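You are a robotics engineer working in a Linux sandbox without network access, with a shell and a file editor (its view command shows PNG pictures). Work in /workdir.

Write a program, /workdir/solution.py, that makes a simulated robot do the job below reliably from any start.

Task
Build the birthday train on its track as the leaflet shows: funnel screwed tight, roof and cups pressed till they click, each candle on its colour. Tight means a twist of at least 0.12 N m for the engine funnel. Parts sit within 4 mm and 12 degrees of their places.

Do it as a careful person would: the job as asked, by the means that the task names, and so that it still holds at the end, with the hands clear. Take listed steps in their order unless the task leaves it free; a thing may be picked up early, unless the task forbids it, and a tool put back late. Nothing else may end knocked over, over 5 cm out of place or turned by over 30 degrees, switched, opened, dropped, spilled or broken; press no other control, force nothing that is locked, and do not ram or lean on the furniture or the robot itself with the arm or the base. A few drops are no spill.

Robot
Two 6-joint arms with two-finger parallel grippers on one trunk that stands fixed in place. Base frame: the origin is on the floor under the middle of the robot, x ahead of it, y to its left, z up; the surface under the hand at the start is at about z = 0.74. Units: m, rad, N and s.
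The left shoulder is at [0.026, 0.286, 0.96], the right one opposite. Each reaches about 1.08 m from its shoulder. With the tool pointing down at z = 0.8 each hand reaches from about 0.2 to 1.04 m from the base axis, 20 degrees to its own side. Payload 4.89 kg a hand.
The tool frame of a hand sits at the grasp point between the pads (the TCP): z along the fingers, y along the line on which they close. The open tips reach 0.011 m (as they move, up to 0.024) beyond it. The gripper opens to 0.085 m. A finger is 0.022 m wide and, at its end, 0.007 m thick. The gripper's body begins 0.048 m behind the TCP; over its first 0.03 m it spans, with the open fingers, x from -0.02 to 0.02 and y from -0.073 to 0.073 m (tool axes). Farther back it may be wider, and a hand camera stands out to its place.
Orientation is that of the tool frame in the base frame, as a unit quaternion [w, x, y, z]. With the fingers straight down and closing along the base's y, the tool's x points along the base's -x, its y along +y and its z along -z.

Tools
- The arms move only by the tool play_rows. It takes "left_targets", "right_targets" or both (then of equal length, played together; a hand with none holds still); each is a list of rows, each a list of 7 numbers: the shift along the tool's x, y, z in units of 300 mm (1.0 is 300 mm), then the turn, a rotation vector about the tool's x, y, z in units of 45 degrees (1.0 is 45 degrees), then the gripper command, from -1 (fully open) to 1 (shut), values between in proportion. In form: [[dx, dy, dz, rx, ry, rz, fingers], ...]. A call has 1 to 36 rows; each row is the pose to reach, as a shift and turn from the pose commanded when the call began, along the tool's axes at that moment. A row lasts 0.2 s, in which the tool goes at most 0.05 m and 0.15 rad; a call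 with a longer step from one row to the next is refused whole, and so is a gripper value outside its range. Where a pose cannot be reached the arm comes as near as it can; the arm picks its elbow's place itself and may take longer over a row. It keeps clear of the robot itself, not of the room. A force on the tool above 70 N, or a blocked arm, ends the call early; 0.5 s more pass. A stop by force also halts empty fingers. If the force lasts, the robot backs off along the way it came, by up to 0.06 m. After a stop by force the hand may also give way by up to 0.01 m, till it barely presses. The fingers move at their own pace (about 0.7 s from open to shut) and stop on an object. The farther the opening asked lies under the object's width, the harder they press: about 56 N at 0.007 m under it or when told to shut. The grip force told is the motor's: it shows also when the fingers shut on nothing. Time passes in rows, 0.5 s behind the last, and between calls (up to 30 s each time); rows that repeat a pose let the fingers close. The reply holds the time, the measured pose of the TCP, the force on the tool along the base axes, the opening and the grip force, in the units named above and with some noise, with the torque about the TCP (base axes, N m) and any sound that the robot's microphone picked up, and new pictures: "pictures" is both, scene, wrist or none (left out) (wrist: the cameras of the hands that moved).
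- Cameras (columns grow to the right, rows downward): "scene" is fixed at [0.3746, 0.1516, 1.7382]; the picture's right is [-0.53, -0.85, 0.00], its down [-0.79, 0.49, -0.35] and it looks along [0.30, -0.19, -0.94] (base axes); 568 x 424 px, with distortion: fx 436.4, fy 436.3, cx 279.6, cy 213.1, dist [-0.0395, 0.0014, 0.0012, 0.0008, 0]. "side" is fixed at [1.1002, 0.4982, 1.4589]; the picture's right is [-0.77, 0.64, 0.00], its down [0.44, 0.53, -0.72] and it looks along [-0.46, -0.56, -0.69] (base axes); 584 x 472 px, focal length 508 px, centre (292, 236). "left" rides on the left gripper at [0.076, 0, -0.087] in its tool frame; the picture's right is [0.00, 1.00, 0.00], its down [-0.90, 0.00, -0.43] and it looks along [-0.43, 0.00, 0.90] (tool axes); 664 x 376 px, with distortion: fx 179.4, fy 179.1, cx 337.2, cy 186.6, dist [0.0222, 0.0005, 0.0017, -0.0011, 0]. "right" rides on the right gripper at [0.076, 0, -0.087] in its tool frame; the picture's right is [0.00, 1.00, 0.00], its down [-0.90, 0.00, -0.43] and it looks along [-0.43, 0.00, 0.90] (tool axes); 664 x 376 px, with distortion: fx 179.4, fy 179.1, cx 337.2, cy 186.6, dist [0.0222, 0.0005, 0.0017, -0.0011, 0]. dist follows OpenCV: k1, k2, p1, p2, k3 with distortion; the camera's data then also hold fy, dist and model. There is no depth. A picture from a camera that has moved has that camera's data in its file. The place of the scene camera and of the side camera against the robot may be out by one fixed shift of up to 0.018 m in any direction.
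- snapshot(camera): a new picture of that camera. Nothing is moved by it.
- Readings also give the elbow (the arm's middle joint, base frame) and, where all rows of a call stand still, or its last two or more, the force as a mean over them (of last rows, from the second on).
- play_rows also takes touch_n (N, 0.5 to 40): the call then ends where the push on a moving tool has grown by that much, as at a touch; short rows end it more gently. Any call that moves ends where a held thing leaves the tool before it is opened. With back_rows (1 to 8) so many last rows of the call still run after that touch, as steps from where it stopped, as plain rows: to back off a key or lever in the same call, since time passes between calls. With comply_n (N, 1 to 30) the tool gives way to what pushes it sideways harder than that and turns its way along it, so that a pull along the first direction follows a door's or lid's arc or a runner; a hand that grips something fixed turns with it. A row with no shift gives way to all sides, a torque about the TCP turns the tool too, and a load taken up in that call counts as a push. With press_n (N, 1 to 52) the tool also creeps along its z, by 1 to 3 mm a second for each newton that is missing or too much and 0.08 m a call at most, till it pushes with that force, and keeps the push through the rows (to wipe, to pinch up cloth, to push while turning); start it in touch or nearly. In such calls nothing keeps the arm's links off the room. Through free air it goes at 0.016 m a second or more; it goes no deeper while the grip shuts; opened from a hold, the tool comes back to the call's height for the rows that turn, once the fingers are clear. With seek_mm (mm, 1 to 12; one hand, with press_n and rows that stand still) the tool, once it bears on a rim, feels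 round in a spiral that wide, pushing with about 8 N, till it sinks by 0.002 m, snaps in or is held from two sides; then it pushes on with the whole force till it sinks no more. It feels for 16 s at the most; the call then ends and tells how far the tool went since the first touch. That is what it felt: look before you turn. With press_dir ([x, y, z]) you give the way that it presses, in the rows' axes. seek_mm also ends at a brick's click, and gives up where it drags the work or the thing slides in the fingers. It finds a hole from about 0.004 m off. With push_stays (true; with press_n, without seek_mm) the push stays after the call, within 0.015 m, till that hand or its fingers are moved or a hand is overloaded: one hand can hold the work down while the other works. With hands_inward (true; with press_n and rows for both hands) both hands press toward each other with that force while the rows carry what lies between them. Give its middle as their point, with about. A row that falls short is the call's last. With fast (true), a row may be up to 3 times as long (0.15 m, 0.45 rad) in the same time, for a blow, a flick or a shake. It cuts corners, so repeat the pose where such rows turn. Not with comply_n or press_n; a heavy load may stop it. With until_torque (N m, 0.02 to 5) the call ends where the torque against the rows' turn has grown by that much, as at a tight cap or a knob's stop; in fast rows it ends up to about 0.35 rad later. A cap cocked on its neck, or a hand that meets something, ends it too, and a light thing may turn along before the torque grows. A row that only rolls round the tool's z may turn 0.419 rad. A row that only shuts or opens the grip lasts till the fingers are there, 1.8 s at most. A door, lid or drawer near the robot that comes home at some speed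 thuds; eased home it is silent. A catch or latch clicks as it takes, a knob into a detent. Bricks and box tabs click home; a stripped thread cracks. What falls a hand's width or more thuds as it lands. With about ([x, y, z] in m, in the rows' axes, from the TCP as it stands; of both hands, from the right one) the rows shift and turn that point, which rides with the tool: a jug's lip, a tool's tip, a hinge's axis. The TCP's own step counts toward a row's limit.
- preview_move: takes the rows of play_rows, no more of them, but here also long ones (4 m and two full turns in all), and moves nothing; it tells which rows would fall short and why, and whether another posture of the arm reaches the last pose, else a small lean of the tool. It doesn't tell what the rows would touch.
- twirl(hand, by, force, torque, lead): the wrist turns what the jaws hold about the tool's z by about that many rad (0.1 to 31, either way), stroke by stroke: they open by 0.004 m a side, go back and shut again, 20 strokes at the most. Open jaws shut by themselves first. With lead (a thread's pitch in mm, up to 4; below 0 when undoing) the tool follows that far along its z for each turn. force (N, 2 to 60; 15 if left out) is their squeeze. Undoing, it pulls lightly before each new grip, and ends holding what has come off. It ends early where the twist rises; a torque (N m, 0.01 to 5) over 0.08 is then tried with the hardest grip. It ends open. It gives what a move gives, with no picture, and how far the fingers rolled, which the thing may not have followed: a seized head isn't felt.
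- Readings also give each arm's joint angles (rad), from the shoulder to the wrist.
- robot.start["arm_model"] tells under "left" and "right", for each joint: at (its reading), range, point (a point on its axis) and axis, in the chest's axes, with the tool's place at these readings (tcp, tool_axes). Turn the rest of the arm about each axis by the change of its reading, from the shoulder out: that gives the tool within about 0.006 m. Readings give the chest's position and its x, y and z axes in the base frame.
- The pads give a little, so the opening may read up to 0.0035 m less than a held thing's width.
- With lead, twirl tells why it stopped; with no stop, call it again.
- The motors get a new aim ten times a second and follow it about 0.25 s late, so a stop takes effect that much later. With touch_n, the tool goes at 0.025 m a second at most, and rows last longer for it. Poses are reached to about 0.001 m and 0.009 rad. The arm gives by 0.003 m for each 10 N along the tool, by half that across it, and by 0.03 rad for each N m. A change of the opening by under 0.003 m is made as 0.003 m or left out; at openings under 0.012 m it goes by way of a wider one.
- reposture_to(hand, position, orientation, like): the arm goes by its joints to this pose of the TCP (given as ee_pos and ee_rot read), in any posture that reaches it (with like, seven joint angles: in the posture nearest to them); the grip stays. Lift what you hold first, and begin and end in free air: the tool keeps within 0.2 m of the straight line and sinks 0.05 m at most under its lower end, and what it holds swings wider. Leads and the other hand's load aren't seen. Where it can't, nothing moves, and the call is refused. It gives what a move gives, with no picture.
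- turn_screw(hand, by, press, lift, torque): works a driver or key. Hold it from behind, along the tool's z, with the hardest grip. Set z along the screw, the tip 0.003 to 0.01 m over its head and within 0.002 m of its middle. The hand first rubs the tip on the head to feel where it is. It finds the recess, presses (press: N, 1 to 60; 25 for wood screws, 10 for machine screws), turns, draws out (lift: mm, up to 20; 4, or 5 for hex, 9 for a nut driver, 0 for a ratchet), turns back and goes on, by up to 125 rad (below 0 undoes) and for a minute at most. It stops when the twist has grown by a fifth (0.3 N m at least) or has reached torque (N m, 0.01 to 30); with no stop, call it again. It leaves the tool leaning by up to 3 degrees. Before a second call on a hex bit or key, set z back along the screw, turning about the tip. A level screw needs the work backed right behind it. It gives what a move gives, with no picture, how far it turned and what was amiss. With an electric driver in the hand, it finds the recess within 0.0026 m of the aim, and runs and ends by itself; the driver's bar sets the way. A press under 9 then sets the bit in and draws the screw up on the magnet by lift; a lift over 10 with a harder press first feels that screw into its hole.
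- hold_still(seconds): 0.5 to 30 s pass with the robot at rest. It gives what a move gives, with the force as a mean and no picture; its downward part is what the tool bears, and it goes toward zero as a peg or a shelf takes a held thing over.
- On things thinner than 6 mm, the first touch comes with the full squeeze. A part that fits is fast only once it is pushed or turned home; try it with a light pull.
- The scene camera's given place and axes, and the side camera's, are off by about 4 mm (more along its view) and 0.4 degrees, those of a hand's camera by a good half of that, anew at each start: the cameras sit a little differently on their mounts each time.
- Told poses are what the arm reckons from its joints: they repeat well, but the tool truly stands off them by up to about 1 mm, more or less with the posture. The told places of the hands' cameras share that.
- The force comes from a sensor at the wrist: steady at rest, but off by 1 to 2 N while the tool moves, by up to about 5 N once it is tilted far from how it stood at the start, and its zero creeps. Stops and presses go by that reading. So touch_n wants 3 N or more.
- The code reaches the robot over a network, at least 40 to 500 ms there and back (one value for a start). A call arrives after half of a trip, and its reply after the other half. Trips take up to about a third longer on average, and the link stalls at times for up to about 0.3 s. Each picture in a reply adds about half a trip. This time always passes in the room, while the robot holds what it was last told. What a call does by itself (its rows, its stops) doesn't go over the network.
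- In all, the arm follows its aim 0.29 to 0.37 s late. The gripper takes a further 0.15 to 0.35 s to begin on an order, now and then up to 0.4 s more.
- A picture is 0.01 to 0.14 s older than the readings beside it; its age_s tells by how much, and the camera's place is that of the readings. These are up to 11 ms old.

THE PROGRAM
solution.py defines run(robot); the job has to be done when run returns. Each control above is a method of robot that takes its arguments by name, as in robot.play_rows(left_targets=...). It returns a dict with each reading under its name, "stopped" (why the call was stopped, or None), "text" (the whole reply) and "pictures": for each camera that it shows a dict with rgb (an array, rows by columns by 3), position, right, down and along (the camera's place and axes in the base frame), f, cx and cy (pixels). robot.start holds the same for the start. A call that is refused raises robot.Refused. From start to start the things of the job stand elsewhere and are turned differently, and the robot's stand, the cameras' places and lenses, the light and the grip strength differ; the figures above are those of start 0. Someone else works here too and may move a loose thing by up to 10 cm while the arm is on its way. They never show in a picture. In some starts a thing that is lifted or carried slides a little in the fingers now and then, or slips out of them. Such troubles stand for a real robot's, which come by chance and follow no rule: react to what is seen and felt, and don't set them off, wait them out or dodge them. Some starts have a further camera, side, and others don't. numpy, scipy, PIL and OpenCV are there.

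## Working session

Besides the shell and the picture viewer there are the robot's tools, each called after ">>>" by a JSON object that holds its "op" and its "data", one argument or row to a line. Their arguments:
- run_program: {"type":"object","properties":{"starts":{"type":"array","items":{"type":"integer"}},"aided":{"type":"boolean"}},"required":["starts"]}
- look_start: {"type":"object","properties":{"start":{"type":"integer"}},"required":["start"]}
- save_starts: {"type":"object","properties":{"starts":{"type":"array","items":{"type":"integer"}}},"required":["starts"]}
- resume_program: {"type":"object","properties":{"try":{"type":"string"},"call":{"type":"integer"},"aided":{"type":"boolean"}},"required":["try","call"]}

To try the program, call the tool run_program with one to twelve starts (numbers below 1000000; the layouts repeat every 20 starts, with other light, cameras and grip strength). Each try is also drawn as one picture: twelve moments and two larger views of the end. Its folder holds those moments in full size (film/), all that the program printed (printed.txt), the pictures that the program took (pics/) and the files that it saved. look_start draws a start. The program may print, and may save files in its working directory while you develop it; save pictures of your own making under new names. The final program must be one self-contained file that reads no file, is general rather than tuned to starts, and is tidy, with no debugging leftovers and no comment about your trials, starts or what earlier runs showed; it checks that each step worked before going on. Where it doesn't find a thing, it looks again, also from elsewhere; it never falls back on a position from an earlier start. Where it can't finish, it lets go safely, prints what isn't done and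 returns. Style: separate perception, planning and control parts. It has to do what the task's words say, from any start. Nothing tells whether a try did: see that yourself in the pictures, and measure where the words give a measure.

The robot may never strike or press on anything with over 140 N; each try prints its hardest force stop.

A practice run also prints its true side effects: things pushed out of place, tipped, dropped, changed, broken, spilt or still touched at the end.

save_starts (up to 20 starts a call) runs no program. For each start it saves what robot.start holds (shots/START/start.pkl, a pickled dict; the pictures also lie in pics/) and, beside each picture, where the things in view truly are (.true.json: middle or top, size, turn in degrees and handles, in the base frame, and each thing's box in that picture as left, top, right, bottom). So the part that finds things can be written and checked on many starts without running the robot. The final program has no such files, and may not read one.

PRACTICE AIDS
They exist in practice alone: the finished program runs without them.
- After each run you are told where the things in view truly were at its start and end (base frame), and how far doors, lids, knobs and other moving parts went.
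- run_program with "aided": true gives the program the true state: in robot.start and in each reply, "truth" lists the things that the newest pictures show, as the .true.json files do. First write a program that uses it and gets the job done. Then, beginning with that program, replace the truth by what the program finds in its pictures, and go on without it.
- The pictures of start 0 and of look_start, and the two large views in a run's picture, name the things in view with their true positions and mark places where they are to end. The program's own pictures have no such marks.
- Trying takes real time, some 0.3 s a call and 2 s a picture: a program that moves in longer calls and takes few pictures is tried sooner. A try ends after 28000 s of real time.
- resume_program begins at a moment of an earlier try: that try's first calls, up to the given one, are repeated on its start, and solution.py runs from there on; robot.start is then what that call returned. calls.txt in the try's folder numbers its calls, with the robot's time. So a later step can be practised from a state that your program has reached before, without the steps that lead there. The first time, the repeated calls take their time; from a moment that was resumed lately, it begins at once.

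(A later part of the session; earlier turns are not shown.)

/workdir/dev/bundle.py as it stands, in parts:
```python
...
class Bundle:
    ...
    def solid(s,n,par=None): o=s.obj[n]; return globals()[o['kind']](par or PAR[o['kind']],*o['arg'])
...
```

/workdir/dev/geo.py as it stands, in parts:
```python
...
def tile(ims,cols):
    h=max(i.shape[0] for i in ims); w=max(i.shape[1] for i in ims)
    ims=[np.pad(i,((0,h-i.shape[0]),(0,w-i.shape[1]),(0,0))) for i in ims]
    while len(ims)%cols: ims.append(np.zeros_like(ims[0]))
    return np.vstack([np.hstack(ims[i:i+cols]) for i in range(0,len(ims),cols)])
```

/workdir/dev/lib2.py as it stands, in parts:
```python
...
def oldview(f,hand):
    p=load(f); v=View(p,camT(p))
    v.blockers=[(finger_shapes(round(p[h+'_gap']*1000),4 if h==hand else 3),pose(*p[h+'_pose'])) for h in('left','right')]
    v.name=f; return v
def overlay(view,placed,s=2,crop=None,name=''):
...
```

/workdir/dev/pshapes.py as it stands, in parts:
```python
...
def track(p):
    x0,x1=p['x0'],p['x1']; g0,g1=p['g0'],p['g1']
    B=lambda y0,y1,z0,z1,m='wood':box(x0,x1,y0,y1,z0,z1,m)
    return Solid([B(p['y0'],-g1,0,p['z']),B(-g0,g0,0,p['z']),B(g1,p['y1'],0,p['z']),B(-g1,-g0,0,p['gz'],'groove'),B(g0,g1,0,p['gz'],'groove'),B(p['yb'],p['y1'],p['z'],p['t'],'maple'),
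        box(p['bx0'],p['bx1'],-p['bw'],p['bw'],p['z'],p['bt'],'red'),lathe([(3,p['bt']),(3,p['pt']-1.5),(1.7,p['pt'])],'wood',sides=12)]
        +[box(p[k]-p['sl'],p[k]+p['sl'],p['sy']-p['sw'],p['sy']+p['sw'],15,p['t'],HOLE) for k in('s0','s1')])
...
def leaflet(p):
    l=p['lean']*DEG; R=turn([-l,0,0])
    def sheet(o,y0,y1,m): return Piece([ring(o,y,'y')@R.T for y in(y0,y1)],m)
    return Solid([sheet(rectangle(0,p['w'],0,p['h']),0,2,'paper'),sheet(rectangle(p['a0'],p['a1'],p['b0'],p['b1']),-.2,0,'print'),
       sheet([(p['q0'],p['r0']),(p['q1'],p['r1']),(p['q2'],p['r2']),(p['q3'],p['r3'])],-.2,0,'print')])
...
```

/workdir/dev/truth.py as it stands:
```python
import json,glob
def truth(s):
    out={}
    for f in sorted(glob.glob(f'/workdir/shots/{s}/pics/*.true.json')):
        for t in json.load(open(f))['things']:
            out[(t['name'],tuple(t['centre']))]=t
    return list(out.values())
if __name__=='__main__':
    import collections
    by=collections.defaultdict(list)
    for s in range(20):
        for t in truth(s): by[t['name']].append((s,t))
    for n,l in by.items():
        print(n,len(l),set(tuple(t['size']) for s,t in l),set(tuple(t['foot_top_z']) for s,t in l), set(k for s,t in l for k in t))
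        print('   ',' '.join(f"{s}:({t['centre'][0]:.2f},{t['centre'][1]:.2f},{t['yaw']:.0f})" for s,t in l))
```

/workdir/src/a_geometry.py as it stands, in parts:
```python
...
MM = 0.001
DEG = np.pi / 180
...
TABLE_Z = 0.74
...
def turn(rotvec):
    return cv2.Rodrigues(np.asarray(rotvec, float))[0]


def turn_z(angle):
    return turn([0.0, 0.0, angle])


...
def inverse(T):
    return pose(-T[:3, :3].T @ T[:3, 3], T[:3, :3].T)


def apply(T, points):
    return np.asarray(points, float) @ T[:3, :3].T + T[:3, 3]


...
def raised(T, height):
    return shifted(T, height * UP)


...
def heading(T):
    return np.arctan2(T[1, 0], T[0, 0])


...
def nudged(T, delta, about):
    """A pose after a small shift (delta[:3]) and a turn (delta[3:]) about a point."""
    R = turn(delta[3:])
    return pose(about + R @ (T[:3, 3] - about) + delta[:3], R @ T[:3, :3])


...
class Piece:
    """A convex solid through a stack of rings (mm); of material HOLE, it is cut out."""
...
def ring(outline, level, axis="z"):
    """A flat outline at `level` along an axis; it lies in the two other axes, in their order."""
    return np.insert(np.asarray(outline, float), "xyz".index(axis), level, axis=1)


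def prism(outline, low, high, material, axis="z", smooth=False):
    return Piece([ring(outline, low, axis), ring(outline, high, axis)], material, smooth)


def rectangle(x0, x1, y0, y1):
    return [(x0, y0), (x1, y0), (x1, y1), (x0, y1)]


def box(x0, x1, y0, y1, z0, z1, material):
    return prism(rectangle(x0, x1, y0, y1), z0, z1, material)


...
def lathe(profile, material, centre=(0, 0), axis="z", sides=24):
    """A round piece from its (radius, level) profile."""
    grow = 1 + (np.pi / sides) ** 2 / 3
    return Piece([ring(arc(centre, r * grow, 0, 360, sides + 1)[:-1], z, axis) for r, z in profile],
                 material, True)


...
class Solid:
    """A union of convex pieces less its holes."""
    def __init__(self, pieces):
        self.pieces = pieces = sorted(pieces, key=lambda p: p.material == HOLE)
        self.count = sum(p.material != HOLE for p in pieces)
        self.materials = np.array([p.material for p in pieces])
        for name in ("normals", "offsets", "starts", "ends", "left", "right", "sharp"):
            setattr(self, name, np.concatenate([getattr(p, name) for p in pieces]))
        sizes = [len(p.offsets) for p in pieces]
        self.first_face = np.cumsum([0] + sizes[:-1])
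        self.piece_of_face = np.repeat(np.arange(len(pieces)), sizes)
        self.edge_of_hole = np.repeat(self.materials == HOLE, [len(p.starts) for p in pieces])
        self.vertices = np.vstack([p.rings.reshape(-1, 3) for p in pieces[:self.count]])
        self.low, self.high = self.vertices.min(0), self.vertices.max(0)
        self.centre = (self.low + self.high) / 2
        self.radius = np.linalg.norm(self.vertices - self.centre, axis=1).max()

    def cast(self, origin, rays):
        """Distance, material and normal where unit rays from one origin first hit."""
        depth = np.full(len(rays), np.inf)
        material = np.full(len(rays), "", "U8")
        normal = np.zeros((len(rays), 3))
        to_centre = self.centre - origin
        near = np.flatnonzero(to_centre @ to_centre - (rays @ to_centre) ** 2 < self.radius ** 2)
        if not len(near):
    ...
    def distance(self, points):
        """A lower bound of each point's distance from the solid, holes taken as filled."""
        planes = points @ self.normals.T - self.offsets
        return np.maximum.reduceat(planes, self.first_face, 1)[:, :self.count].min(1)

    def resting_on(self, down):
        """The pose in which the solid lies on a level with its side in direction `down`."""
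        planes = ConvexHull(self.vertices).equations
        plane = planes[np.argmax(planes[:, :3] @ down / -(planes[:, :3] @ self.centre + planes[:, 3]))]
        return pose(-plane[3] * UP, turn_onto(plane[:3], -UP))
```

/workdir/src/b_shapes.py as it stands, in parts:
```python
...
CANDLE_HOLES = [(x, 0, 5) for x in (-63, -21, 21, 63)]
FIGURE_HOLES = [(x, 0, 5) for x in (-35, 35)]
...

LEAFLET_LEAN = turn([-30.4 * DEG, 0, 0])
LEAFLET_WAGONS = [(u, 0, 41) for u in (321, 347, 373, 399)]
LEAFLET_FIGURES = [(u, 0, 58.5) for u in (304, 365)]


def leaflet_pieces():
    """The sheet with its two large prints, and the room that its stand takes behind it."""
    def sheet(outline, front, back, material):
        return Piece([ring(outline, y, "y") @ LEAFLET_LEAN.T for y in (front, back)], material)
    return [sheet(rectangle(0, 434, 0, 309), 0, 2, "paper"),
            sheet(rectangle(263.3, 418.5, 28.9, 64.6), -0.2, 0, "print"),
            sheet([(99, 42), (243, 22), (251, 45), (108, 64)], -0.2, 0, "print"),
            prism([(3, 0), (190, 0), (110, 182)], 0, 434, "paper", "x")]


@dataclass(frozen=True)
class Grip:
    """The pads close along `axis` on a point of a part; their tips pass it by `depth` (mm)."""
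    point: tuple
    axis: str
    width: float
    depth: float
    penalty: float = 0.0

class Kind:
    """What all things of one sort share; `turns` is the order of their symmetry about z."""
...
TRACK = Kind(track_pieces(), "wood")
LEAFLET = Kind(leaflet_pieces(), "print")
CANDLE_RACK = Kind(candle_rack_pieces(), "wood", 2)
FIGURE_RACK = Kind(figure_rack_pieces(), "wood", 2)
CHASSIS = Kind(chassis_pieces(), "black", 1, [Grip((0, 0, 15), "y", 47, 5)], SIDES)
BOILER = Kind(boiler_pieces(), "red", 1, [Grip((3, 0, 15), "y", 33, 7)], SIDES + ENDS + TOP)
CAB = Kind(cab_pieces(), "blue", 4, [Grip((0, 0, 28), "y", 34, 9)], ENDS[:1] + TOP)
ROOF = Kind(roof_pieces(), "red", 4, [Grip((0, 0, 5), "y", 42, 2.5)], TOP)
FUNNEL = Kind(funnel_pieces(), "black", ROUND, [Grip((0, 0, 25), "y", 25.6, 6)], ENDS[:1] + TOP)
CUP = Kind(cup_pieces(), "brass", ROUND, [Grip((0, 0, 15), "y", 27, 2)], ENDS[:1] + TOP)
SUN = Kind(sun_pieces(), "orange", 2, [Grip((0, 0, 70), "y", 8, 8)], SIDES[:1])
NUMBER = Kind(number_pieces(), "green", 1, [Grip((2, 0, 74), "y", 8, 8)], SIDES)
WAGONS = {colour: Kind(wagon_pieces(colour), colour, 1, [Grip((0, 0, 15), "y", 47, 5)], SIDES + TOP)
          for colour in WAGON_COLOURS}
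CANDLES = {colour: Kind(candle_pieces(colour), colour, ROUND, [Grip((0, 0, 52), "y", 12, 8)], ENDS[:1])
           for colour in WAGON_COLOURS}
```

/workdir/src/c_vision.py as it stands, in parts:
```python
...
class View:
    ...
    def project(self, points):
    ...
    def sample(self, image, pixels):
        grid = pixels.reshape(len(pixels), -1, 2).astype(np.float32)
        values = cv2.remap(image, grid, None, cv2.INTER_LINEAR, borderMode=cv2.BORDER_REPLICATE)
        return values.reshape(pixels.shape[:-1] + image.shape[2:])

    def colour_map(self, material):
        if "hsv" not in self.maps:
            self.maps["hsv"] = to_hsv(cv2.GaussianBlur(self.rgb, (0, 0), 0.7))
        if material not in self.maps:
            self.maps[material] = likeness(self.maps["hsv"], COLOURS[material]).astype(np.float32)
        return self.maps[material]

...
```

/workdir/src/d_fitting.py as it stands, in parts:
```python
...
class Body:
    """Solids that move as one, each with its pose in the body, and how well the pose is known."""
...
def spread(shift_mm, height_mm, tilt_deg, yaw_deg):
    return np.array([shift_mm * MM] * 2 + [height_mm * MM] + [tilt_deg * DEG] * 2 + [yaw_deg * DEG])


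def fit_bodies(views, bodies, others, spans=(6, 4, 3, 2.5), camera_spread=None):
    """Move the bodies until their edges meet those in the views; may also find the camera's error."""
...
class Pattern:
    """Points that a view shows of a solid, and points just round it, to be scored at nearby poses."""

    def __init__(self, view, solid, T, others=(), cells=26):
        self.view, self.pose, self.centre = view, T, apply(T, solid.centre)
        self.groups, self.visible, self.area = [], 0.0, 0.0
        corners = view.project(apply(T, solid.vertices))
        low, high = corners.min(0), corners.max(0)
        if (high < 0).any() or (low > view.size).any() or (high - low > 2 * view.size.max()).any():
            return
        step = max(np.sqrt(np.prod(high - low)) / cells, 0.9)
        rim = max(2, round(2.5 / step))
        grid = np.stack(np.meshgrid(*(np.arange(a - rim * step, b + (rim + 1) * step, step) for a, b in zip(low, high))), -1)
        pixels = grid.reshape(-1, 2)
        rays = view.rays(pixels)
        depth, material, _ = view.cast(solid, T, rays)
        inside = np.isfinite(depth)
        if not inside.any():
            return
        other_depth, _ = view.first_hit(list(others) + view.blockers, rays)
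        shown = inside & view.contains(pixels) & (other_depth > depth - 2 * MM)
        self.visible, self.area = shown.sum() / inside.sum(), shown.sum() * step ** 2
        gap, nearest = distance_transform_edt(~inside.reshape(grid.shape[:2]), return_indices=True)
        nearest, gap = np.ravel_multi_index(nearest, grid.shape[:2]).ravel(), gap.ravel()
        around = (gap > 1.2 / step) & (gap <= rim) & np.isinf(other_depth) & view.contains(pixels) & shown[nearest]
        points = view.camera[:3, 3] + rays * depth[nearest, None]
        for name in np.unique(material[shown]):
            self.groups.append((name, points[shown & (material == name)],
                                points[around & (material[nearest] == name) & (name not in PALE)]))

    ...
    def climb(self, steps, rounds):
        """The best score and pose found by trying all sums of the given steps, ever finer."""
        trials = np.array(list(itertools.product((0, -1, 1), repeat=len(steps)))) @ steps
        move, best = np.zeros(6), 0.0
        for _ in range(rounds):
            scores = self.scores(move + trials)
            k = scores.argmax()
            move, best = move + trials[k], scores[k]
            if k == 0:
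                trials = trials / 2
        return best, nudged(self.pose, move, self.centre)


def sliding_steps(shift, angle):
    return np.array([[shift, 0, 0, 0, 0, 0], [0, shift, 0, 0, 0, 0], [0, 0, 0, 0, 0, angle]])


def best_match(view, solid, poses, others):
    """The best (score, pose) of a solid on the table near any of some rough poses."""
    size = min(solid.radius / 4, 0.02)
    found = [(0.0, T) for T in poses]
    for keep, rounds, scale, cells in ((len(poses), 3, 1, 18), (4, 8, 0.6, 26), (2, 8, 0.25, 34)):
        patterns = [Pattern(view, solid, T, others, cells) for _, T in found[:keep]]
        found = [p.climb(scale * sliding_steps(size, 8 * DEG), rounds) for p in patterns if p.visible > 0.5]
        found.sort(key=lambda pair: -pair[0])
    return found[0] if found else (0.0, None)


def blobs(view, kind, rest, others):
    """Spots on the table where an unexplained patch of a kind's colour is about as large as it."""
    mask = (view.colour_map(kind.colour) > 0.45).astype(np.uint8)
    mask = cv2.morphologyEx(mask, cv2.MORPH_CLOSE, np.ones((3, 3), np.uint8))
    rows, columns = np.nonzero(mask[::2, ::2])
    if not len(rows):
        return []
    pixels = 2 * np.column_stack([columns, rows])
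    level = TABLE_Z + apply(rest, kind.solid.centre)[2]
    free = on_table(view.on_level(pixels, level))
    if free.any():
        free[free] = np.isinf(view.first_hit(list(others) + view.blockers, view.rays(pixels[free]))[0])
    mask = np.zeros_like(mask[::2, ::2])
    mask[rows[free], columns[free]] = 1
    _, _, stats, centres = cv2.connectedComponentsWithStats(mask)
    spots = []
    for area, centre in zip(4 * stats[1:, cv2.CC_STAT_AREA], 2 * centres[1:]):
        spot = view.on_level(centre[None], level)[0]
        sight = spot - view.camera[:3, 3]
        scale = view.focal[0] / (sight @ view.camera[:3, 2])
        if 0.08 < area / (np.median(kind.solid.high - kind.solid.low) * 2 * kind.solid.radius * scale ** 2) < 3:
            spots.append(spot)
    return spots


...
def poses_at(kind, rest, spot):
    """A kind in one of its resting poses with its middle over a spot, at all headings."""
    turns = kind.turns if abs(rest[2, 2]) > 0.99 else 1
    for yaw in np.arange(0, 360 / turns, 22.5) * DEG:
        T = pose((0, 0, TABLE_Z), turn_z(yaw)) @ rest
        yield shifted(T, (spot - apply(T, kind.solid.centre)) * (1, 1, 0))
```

```bash
cd /workdir; python - <<'E'
s=open('/workdir/src/a_geometry.py').read()
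s=s.replace('''        self.radius = np.linalg.norm(self.vertices - self.centre, axis=1).max()
''','''        self.radius = np.linalg.norm(self.vertices - self.centre, axis=1).max()

    @functools.cached_property
    def outline(self):
        """Points along all edges, a few millimetres apart."""
        points = np.vstack([np.linspace(a, b, 2 + min(int(np.linalg.norm(b - a) / (4 * MM)), 24))
                            for a, b in zip(self.starts[~self.edge_of_hole], self.ends[~self.edge_of_hole])])
        return points[np.unique(np.round(points / (2 * MM)), axis=0, return_index=True)[1]]
''')
s=s.replace('''        planes = points @ self.normals.T - self.offsets
        return np.maximum.reduceat(planes, self.first_face, 1)[:, :self.count].min(1)
''','''        planes = points @ self.normals.T - self.offsets
        return np.maximum.reduceat(planes, self.first_face, 1)[:, :self.count].min(1)

    def is_near(self, points, margin):
        points = points[((points > self.low - margin) & (points < self.high + margin)).all(1)]
        return len(points) > 0 and self.distance(points).min() < margin
''')
s+='''

def lowest(solid, T):
    return (solid.vertices @ T[2, :3]).min() + T[2, 3]


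def highest(solid, T):
    return (solid.vertices @ T[2, :3]).max() + T[2, 3]


def touches(solid, T, others, margin):
    """Whether a solid comes within a margin of any of some (solid, pose) pairs."""
    back = inverse(T)
    for other, other_pose in others:
        relative = back @ other_pose
        middle = apply(relative, other.centre)
        if np.linalg.norm(middle - np.clip(middle, solid.low, solid.high)) > other.radius + margin:
            continue
        if (solid.is_near(apply(relative, other.outline), margin)
                or other.is_near(apply(inverse(relative), solid.outline), margin)):
            return True
    return False
'''
open('/workdir/src/a_geometry.py','w').write(s)
s=open('/workdir/src/b_shapes.py').read()
a=s.index('LEAFLET_LEAN ='); b=s.index('@dataclass(frozen=True)')
s=s[:a]+'''LEAFLET_LEAN = turn([-30.4 * DEG, 0, 0])
LEAFLET_WAGONS = [(321, 41), (347, 41), (373, 41), (399, 41)]
LEAFLET_FIGURES = [(143, 68), (199, 62)]


def on_leaflet(outline, behind=0.0):
    return ring(outline, behind, "y") @ LEAFLET_LEAN.T


def print_pieces():
    """The two large pictures of the finished train, by which the leaflet is found."""
    outlines = rectangle(263.3, 418.5, 28.9, 64.6), [(99, 42), (243, 22), (251, 45), (108, 64)]
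    return [Piece([on_leaflet(outline, -0.2), on_leaflet(outline)], "print") for outline in outlines]


def leaflet_pieces():
    """The sheet and the room that its stand takes behind it."""
    sheet = rectangle(-4, 438, 0, 313)
    return [Piece([on_leaflet(sheet), on_leaflet(sheet, 15)], "paper"),
            prism([(3, 0), (190, 0), (110, 182)], 0, 434, "paper", "x")]


'''+s[b:]
s=s.replace('LEAFLET = Kind(leaflet_pieces(), "print")','LEAFLET = Kind(leaflet_pieces(), "paper")\nLEAFLET_PRINTS = Solid(print_pieces())')
open('/workdir/src/b_shapes.py','w').write(s)
s=open('/workdir/src/d_fitting.py').read()
a=s.index('def best_match'); b=s.index('def blobs')
s=s[:a]+'''def best_match(solid, guesses, others):
    """The best (score, view, pose) of a solid on the table, from rough (view, pose) guesses."""
    steps = sliding_steps(min(solid.radius / 4, 0.02), 8 * DEG)
    found = [(0.0, view, T) for view, T in guesses]
    for keep, rounds, scale, cells in ((len(found), 3, 1, 18), (10, 8, 0.6, 26), (4, 8, 0.25, 34)):
        free = (Pattern(view, solid, T, others, cells) for _, view, T in found
                if rounds == 3 or not touches(solid, raised(T, 1 * MM), others, -5 * MM))
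        found = [p.climb(scale * steps, rounds) for p in itertools.islice(free, keep) if p.visible > 0.5]
        found.sort(key=lambda match: -match[0])
    return found[0] if found else (0.0, None, None)


'''+s[b:]
s=s.replace('''The best score and pose found by''','''The best (score, view, pose) found by''').replace("return best, nudged(self.pose, move, self.centre)","return best, self.view, nudged(self.pose, move, self.centre)")
open('/workdir/src/d_fitting.py','w').write(s)
E
cat > src/b1_gripper.py <<'E'


def tip_of(gap):
    """How far the fingertips reach beyond the TCP at an opening."""
    return np.sqrt(0.0575 ** 2 - (gap / 2 - 0.0057) ** 2) - 0.033


def finger_pieces(gap_mm, grow):
    g, tip = gap_mm / 2, tip_of(gap_mm * MM) / MM
    pieces = [box(-20 - grow, 20 + grow, -74, 74, -100, -48 + grow, "black")]
    for s in (-1, 1):
        inner = s * (g - grow / 3)
        pieces += [
            box(-11 - grow, 11 + grow, inner, s * (g + 7 + grow), tip - 38, tip + grow, "black"),
            box(-8 - grow, 8 + grow, s * (g + 5), s * (g + 14 + grow), tip - 38, tip - 5 + grow, "black"),
            prism([(inner, tip - 37 + grow), (s * (g + 31 + grow), tip - 42 + grow),
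                   (s * (72 + grow), -60), (s * min(g - grow, 5), -60)], -19 - grow, 19 + grow, "black", "x")]
    return pieces


@functools.lru_cache(None)
def finger_shapes(gap_mm, grow=3):
    """What the fingers hide from the hand's own camera, in the tool frame."""
    return Solid(finger_pieces(gap_mm, grow))


@functools.lru_cache(None)
def hand_shape(gap_mm):
    """The whole hand with its camera and wrist, in the tool frame."""
    return Solid(finger_pieces(gap_mm, 0) + [
        lathe([(42, -215), (42, -98)], "black", sides=8), lathe([(60, -300), (60, -200)], "black", sides=8),
        box(-57, -20, -17, 17, -122, -84, "black"), box(20, 97, -28, 28, -120, -80, "black")])
E
cat > src/e_world.py <<'E'


# =============================================================================
# Perception: the things on the table
# =============================================================================

FOUND, PRESENT, MATCHED = 0.58, 0.45, 0.5


class Thing:
    """One thing; its pose is kept relative to its `base`, which is a thing, a hand or None."""

    def __init__(self, name, kind):
        self.name, self.kind, self.solid = name, kind, kind.solid
        self.base, self.local = None, None
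        self.firm = self.built = False

    @property
    def pose(self):
        return self.local if self.base is None else self.base.pose @ self.local

    @property
    def known(self):
        return self.local is not None and (self.base is None or self.base.known)

    @property
    def middle(self):
        return apply(self.pose, self.solid.centre)

    def put(self, T, base=None):
        self.base, self.local = base, T if base is None else inverse(base.pose) @ T

    def forget(self):
        self.base = self.local = None


class World:
    """All things of the kit, and where they are believed to be."""

    def __init__(self):
        self.track, self.leaflet = Thing("track", TRACK), Thing("leaflet", LEAFLET)
        self.chassis, self.boiler, self.cab = Thing("chassis", CHASSIS), Thing("boiler", BOILER), Thing("cab", CAB)
        self.roof, self.funnel = Thing("roof", ROOF), Thing("funnel", FUNNEL)
        self.wagons = {colour: Thing(f"{colour} wagon", kind) for colour, kind in WAGONS.items()}
        self.candles = {colour: Thing(f"{colour} candle", kind) for colour, kind in CANDLES.items()}
        self.cups = [Thing(f"cup {k + 1}", CUP) for k in range(4)]
        self.figures = {"orange": Thing("sun", SUN), "green": Thing("number", NUMBER)}
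        self.racks = {Thing("candle rack", CANDLE_RACK): (list(self.candles.values()), CANDLE_HOLES),
                      Thing("figure rack", FIGURE_RACK): (list(self.figures.values()), FIGURE_HOLES)}
        self.things = [self.track, self.leaflet, *self.racks, self.chassis, *self.wagons.values(), self.boiler,
                       self.cab, self.roof, *self.figures.values(), *self.candles.values(), *self.cups, self.funnel]

    def solids(self, *without):
        return [(t.solid, t.pose) for t in self.things if t.known and t not in without]

    def missing(self):
        return [t for t in self.things if not t.known]

    def firm_group(self, thing):
        """The lowest thing that this one is firmly joined to, and all that is firm on that."""
        while thing.firm:
            thing = thing.base
        group = [thing]
        for member in group:
            group += [t for t in self.things if t.firm and t.base is member]
        return group

    def find_missing(self, views, fallen=False):
        """Search the views for all unknown things, large ones first."""
        for thing in self.things:
            if thing is self.leaflet:
                if self.track.known and not thing.known:
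                    self.find_leaflet(views)
            elif thing.local is None:
                self.find_in_rack(thing, views) or self.find_on_table(thing, views, fallen)

    def find_on_table(self, thing, views, fallen):
        kind, others = thing.kind, self.solids(thing)
        rests = kind.rests if fallen else kind.rests[:1]
        guesses = [(view, T) for view in views for spot in blobs(view, kind, others)
                   for rest in rests for T in poses_at(kind, rest, spot)]
        score, _, T = best_match(thing.solid, guesses, others)
        if score > FOUND:
            thing.put(T)
        return score > FOUND

    def find_in_rack(self, thing, views):
        for rack, (contents, holes) in self.racks.items():
            if thing in contents and rack.known:
                poses = [rack.pose @ pose(np.array(hole) * MM, turn_z(yaw)) for hole in holes for yaw in (0, np.pi)]
                patterns = [Pattern(view, thing.solid, T, self.solids(thing)) for view in views for T in poses]
                climbs = [(p.climb(sliding_steps(3 * MM, 0)[:2], 4)[0], p.pose) for p in patterns if p.visible > 0.4]
                score, T = max(climbs, key=lambda pair: pair[0], default=(0.0, None))
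                if score > FOUND:
                    thing.put(T, rack)
                    return True
        return False

    def find_leaflet(self, views):
        """The leaflet stands somewhere behind the track and faces it."""
        guesses = [self.track.pose @ pose((x * MM, y * MM, 0), turn_z(yaw * DEG))
                   for x in range(-160, 161, 40) for y in (80, 130, 180) for yaw in (-10, 0, 10)]
        view = max(views, key=lambda v: Pattern(v, LEAFLET_PRINTS, guesses[len(guesses) // 2]).area)
        score, _, T = best_match(LEAFLET_PRINTS, [(view, T) for T in guesses], self.solids())
        if score > FOUND:
            self.leaflet.put(T)

    def read_leaflet(self, view):
        """The wagons' and the figures' colours from front to rear, or None if they are not clear."""
        body = Body([(LEAFLET_PRINTS, np.eye(4))], self.leaflet.pose, spread(8, 2, 0.5, 3))
        fit_bodies([view], [body], self.solids(self.leaflet), spans=(9, 6, 4))
        window = np.mgrid[-8:9:2, -4:5:2].reshape(2, -1).T
        orders = []
        for colours, spots in ((self.wagons, LEAFLET_WAGONS), (self.figures, LEAFLET_FIGURES)):
            pixels = view.project(apply(body.pose, np.array([on_leaflet(window + spot) for spot in spots]) * MM))
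            share = {colour: view.sample(view.colour_map(colour), pixels).mean(1) for colour in colours}
            ranked = sorted((sum(share[c][k] for k, c in enumerate(order)), order)
                            for order in itertools.permutations(colours))
            if ranked[-1][0] - ranked[-2][0] < 0.15:
                return None
            orders.append(ranked[-1][1])
        self.leaflet.put(body.pose)
        return orders

    def refresh(self, view):
        """Forget the loose things that a view shows to be gone, and search it for them."""
        gone = []
        for thing in self.things:
            if thing.known and thing.base is None and thing is not self.leaflet:
                pattern = Pattern(view, thing.solid, thing.pose, self.solids(thing), 18)
                if pattern.visible > 0.6 and pattern.area > 120:
                    if pattern.climb(sliding_steps(3 * MM, 4 * DEG), 3)[0] < PRESENT:
                        gone.append((thing, thing.pose))
        for thing, old_pose in gone:
            thing.forget()
            if not self.find_on_table(thing, [view], False):
                thing.put(old_pose)

    def measure(self, things, views, uncertainty, focus=None):
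        """Fit things, each with what is firm on it, to the views; tells whether all of them matched."""
        groups = [self.firm_group(thing) for thing in things]
        bodies = [Body([(t.solid, inverse(g[0].pose) @ t.pose) for t in g], g[0].pose, uncertainty,
                       focus=focus if g[0] is self.track else None) for g in groups]
        fit_bodies(views, bodies, self.solids(*itertools.chain(*groups)))
        if min(body.match for body in bodies) < MATCHED:
            return False
        for group, body in zip(groups, bodies):
            group[0].put(body.pose, group[0].base)
        return True
E
python - <<'E'
s=open('/workdir/src/d_fitting.py').read()
s=s.replace("def blobs(view, kind, rest, others):","def blobs(view, kind, others):").replace("level = TABLE_Z + apply(rest, kind.solid.centre)[2]","level = TABLE_Z + (kind.solid.high - kind.solid.low).min() / 2")
open('/workdir/src/d_fitting.py','w').write(s)
E
cat > dev/t2.py <<'E'
exec(open('/workdir/dev/lib2.py').read())
NAMES={'train track':'track','engine chassis':'chassis','engine boiler':'boiler','engine cab':'cab','train wagon':'wagon','birthday candle':'candle','sun figure':'sun','number figure':'number','engine funnel':'funnel','cab roof':'roof'}
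_bm=best_match
def best_match(*a):
    r=_bm(*a); SC.append(round(r[0],2)); return r
for s in map(int,sys.argv[1:]):
    V=[oldview(f'runs/006_start{s}/sv{k}.pkl','left' if k<3 else 'right') for k in range(5)]
    SC=[]; W=World(); t=time.time(); W.find_missing(V)
    out=[]
    for tr in truth(s):
        if tr['name'] not in NAMES: continue
        c=[np.linalg.norm((x.middle-tr['centre'])[:2]) for x in W.things if x.known and x.name.endswith(NAMES[tr['name']])]
        if not c or min(c)>.008: out.append((tr['name'],round(min(c),3) if c else None))
    L=inverse(W.track.pose)@W.leaflet.pose if W.leaflet.known else np.eye(4)
    print(s,round(time.time()-t,1),'missing',[x.name for x in W.missing()],out,'leaf',(L[:2,3]/MM).round(),round(heading(L)/DEG),W.leaflet.known and W.read_leaflet(V[2]),'\n  ',*SC,flush=True)
    pickle.dump({x.name:x.pose for x in W.things if x.known},open(f'dev/world{s}.pkl','wb'))
cv2.imwrite('view/a.png',tile([overlay(V[k],W.solids()+[(LEAFLET_PRINTS,W.leaflet.pose)],s=1.2) for k in (1,2)],2))
E
export OMP_NUM_THREADS=1; (python dev/t2.py 0 1 2 3 4 > /tmp/a.txt &  python dev/t2.py 5 7 8 9 6 > /tmp/b.txt; wait); cat /tmp/a.txt /tmp/b.txt
```

```text
0 13.9 missing [] [] leaf [ 5. 27.] 0 None 
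   0.94 0.94 0.86 0.88 0.8 0.77 0.83 0.84 0.83 0.76 0.81 0.92 0.86 0.85 0.82 0.71 0.97
1 14.7 missing [] [] leaf [-89.  88.] 2 None 
   0.96 0.83 0.82 0.87 0.73 0.8 0.82 0.84 0.84 0.83 0.75 0.96 0.91 0.86 0.83 0.8 0.96
2 13.1 missing [] [('train wagon', np.float64(0.01)), ('number figure', np.float64(0.01))] leaf [ 61. 152.] -4 None 
   0.94 0.86 0.86 0.88 0.76 0.81 0.83 0.75 0.79 0.8 0.84 0.95 0.88 0.87 0.86 0.84 0.92
3 15.8 missing ['figure rack', 'number'] [('number figure', None)] leaf [-2. 37.] -2 None 
   0.97 0.94 0.83 0.52 0.82 0.79 0.83 0.82 0.83 0.8 0.81 0.96 0.69 0.0 0.85 0.83 0.79 0.71 0.95
4 16.4 missing [] [('birthday candle', np.float64(0.008)), ('train wagon', np.float64(0.008)), ('birthday candle', np.float64(0.009))] leaf [-108.   39.] -3 None 
   0.91 0.85 0.82 0.83 0.77 0.78 0.84 0.83 0.85 0.78 0.77 0.93 0.88 0.88 0.85 0.76 0.97
5 13.8 missing [] [] leaf [53. 36.] -2 None 
   0.94 0.79 0.82 0.7 0.74 0.76 0.81 0.8 0.74 0.83 0.84 0.96 0.84 0.81 0.79 0.75 0.96
7 13.8 missing [] [('engine chassis', np.float64(0.009)), ('engine cab', np.float64(0.008)), ('sun figure', np.float64(0.011)), ('number figure', np.float64(0.011))] leaf [ 2. 35.] -2 None 
   0.93 0.95 0.83 0.96 0.78 0.73 0.82 0.82 0.83 0.79 0.81 0.96 0.87 0.74 0.69 0.6 0.9
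8 14.9 missing [] [] leaf [65. 34.] -2 None 
   0.91 0.85 0.84 0.86 0.8 0.72 0.8 0.82 0.82 0.76 0.72 0.93 0.94 0.84 0.79 0.76 0.97
9 18.2 missing [] [] leaf [90. 94.] 0 None 
   0.88 0.83 0.83 0.88 0.8 0.74 0.79 0.81 0.83 0.8 0.84 0.96 0.89 0.87 0.86 0.86 0.97
6 16.9 missing [] [] leaf [-56. 109.] 5 None 
   0.94 0.89 0.81 0.82 0.83 0.8 0.79 0.82 0.82 0.8 0.84 0.99 0.93 0.93 0.9 0.87 0.95
```

```bash
cd /workdir; python - <<'E'
s=open('/workdir/src/d_fitting.py').read()
s=s.replace('''    """Points that a view shows of a solid, and points just round it, to be scored at nearby poses."""

    def __init__(self, view, solid, T, others=(), cells=26):''','''    """Points that a view shows of a solid, and points just round it, to be scored at nearby poses.

    With `alone`, points count only where no other thing could account for the colour.
    """

    def __init__(self, view, solid, T, others=(), cells=26, alone=False):''')
s=s.replace("(other_depth > depth - 2 * MM)\n","(np.isinf(other_depth) if alone else other_depth > depth - 2 * MM)\n")
s=s.replace("free = (Pattern(view, solid, T, others, cells) for","free = (Pattern(view, solid, T, others, cells, alone=True) for")
open('/workdir/src/d_fitting.py','w').write(s)
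s=open('/workdir/src/e_world.py').read()
s=s.replace('''        if score > FOUND:
            thing.put(T)
        return score > FOUND
''','''        if score > (PRESENT if thing in self.racks else FOUND):
            thing.put(T)
        return thing.known
''').replace("FOUND, PRESENT, MATCHED = 0.58, 0.45, 0.5","FOUND, PRESENT, MATCHED = 0.58, 0.42, 0.5")
open('/workdir/src/e_world.py','w').write(s)
E
export OMP_NUM_THREADS=1; (python dev/t2.py 0 1 2 3 4 > /tmp/a.txt &  python dev/t2.py 5 7 8 9 6 > /tmp/b.txt; wait); cat /tmp/a.txt /tmp/b.txt | sed 's/np.float64//g'
```

```text
0 14.5 missing [] [] leaf [ 8. 85.] 8 None 
   0.94 0.83 0.86 0.88 0.8 0.77 0.83 0.84 0.83 0.76 0.81 0.92 0.86 0.85 0.83 0.82 0.97
1 15.5 missing [] [] leaf [-89.  88.] 2 None 
   0.96 0.83 0.82 0.87 0.73 0.8 0.82 0.84 0.84 0.83 0.75 0.96 0.91 0.86 0.83 0.8 0.96
2 13.6 missing [] [('train wagon', (0.01)), ('number figure', (0.01))] leaf [ 61. 152.] -4 None 
   0.94 0.86 0.86 0.88 0.76 0.81 0.83 0.75 0.79 0.8 0.76 0.95 0.88 0.87 0.84 0.75 0.92
3 14.1 missing [] [] leaf [131. 102.] 5 None 
   0.97 0.84 0.83 0.83 0.82 0.79 0.83 0.82 0.83 0.8 0.81 0.96 0.85 0.83 0.79 0.71 0.95
4 14.8 missing [] [('birthday candle', (0.008)), ('train wagon', (0.008)), ('birthday candle', (0.009))] leaf [ 51. 115.] -3 None 
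   0.91 0.82 0.82 0.91 0.77 0.78 0.84 0.83 0.85 0.78 0.77 0.93 0.88 0.88 0.76 0.69 0.97
5 14.6 missing [] [] leaf [ 18. 165.] -5 None 
   0.94 0.76 0.82 0.77 0.74 0.76 0.81 0.8 0.74 0.83 0.84 0.96 0.84 0.81 0.79 0.75 0.96
7 15.5 missing [] [('engine chassis', (0.009)), ('engine cab', (0.008)), ('sun figure', (0.011)), ('number figure', (0.011))] leaf [ 12. 141.] -5 None 
   0.93 0.81 0.83 0.96 0.78 0.73 0.82 0.82 0.83 0.79 0.81 0.96 0.87 0.74 0.69 0.6 0.9
8 16.8 missing [] [] leaf [122. 106.] -3 None 
   0.91 0.82 0.84 0.85 0.8 0.72 0.8 0.82 0.82 0.76 0.72 0.93 0.94 0.84 0.79 0.76 0.97
9 17.1 missing [] [] leaf [90. 94.] 0 None 
   0.88 0.83 0.83 0.88 0.8 0.74 0.79 0.81 0.83 0.8 0.84 0.96 0.89 0.87 0.86 0.86 0.97
6 16.4 missing [] [] leaf [-56. 109.] 5 None 
   0.94 0.89 0.81 0.82 0.83 0.8 0.79 0.82 0.82 0.8 0.84 0.99 0.93 0.93 0.9 0.87 0.95
```

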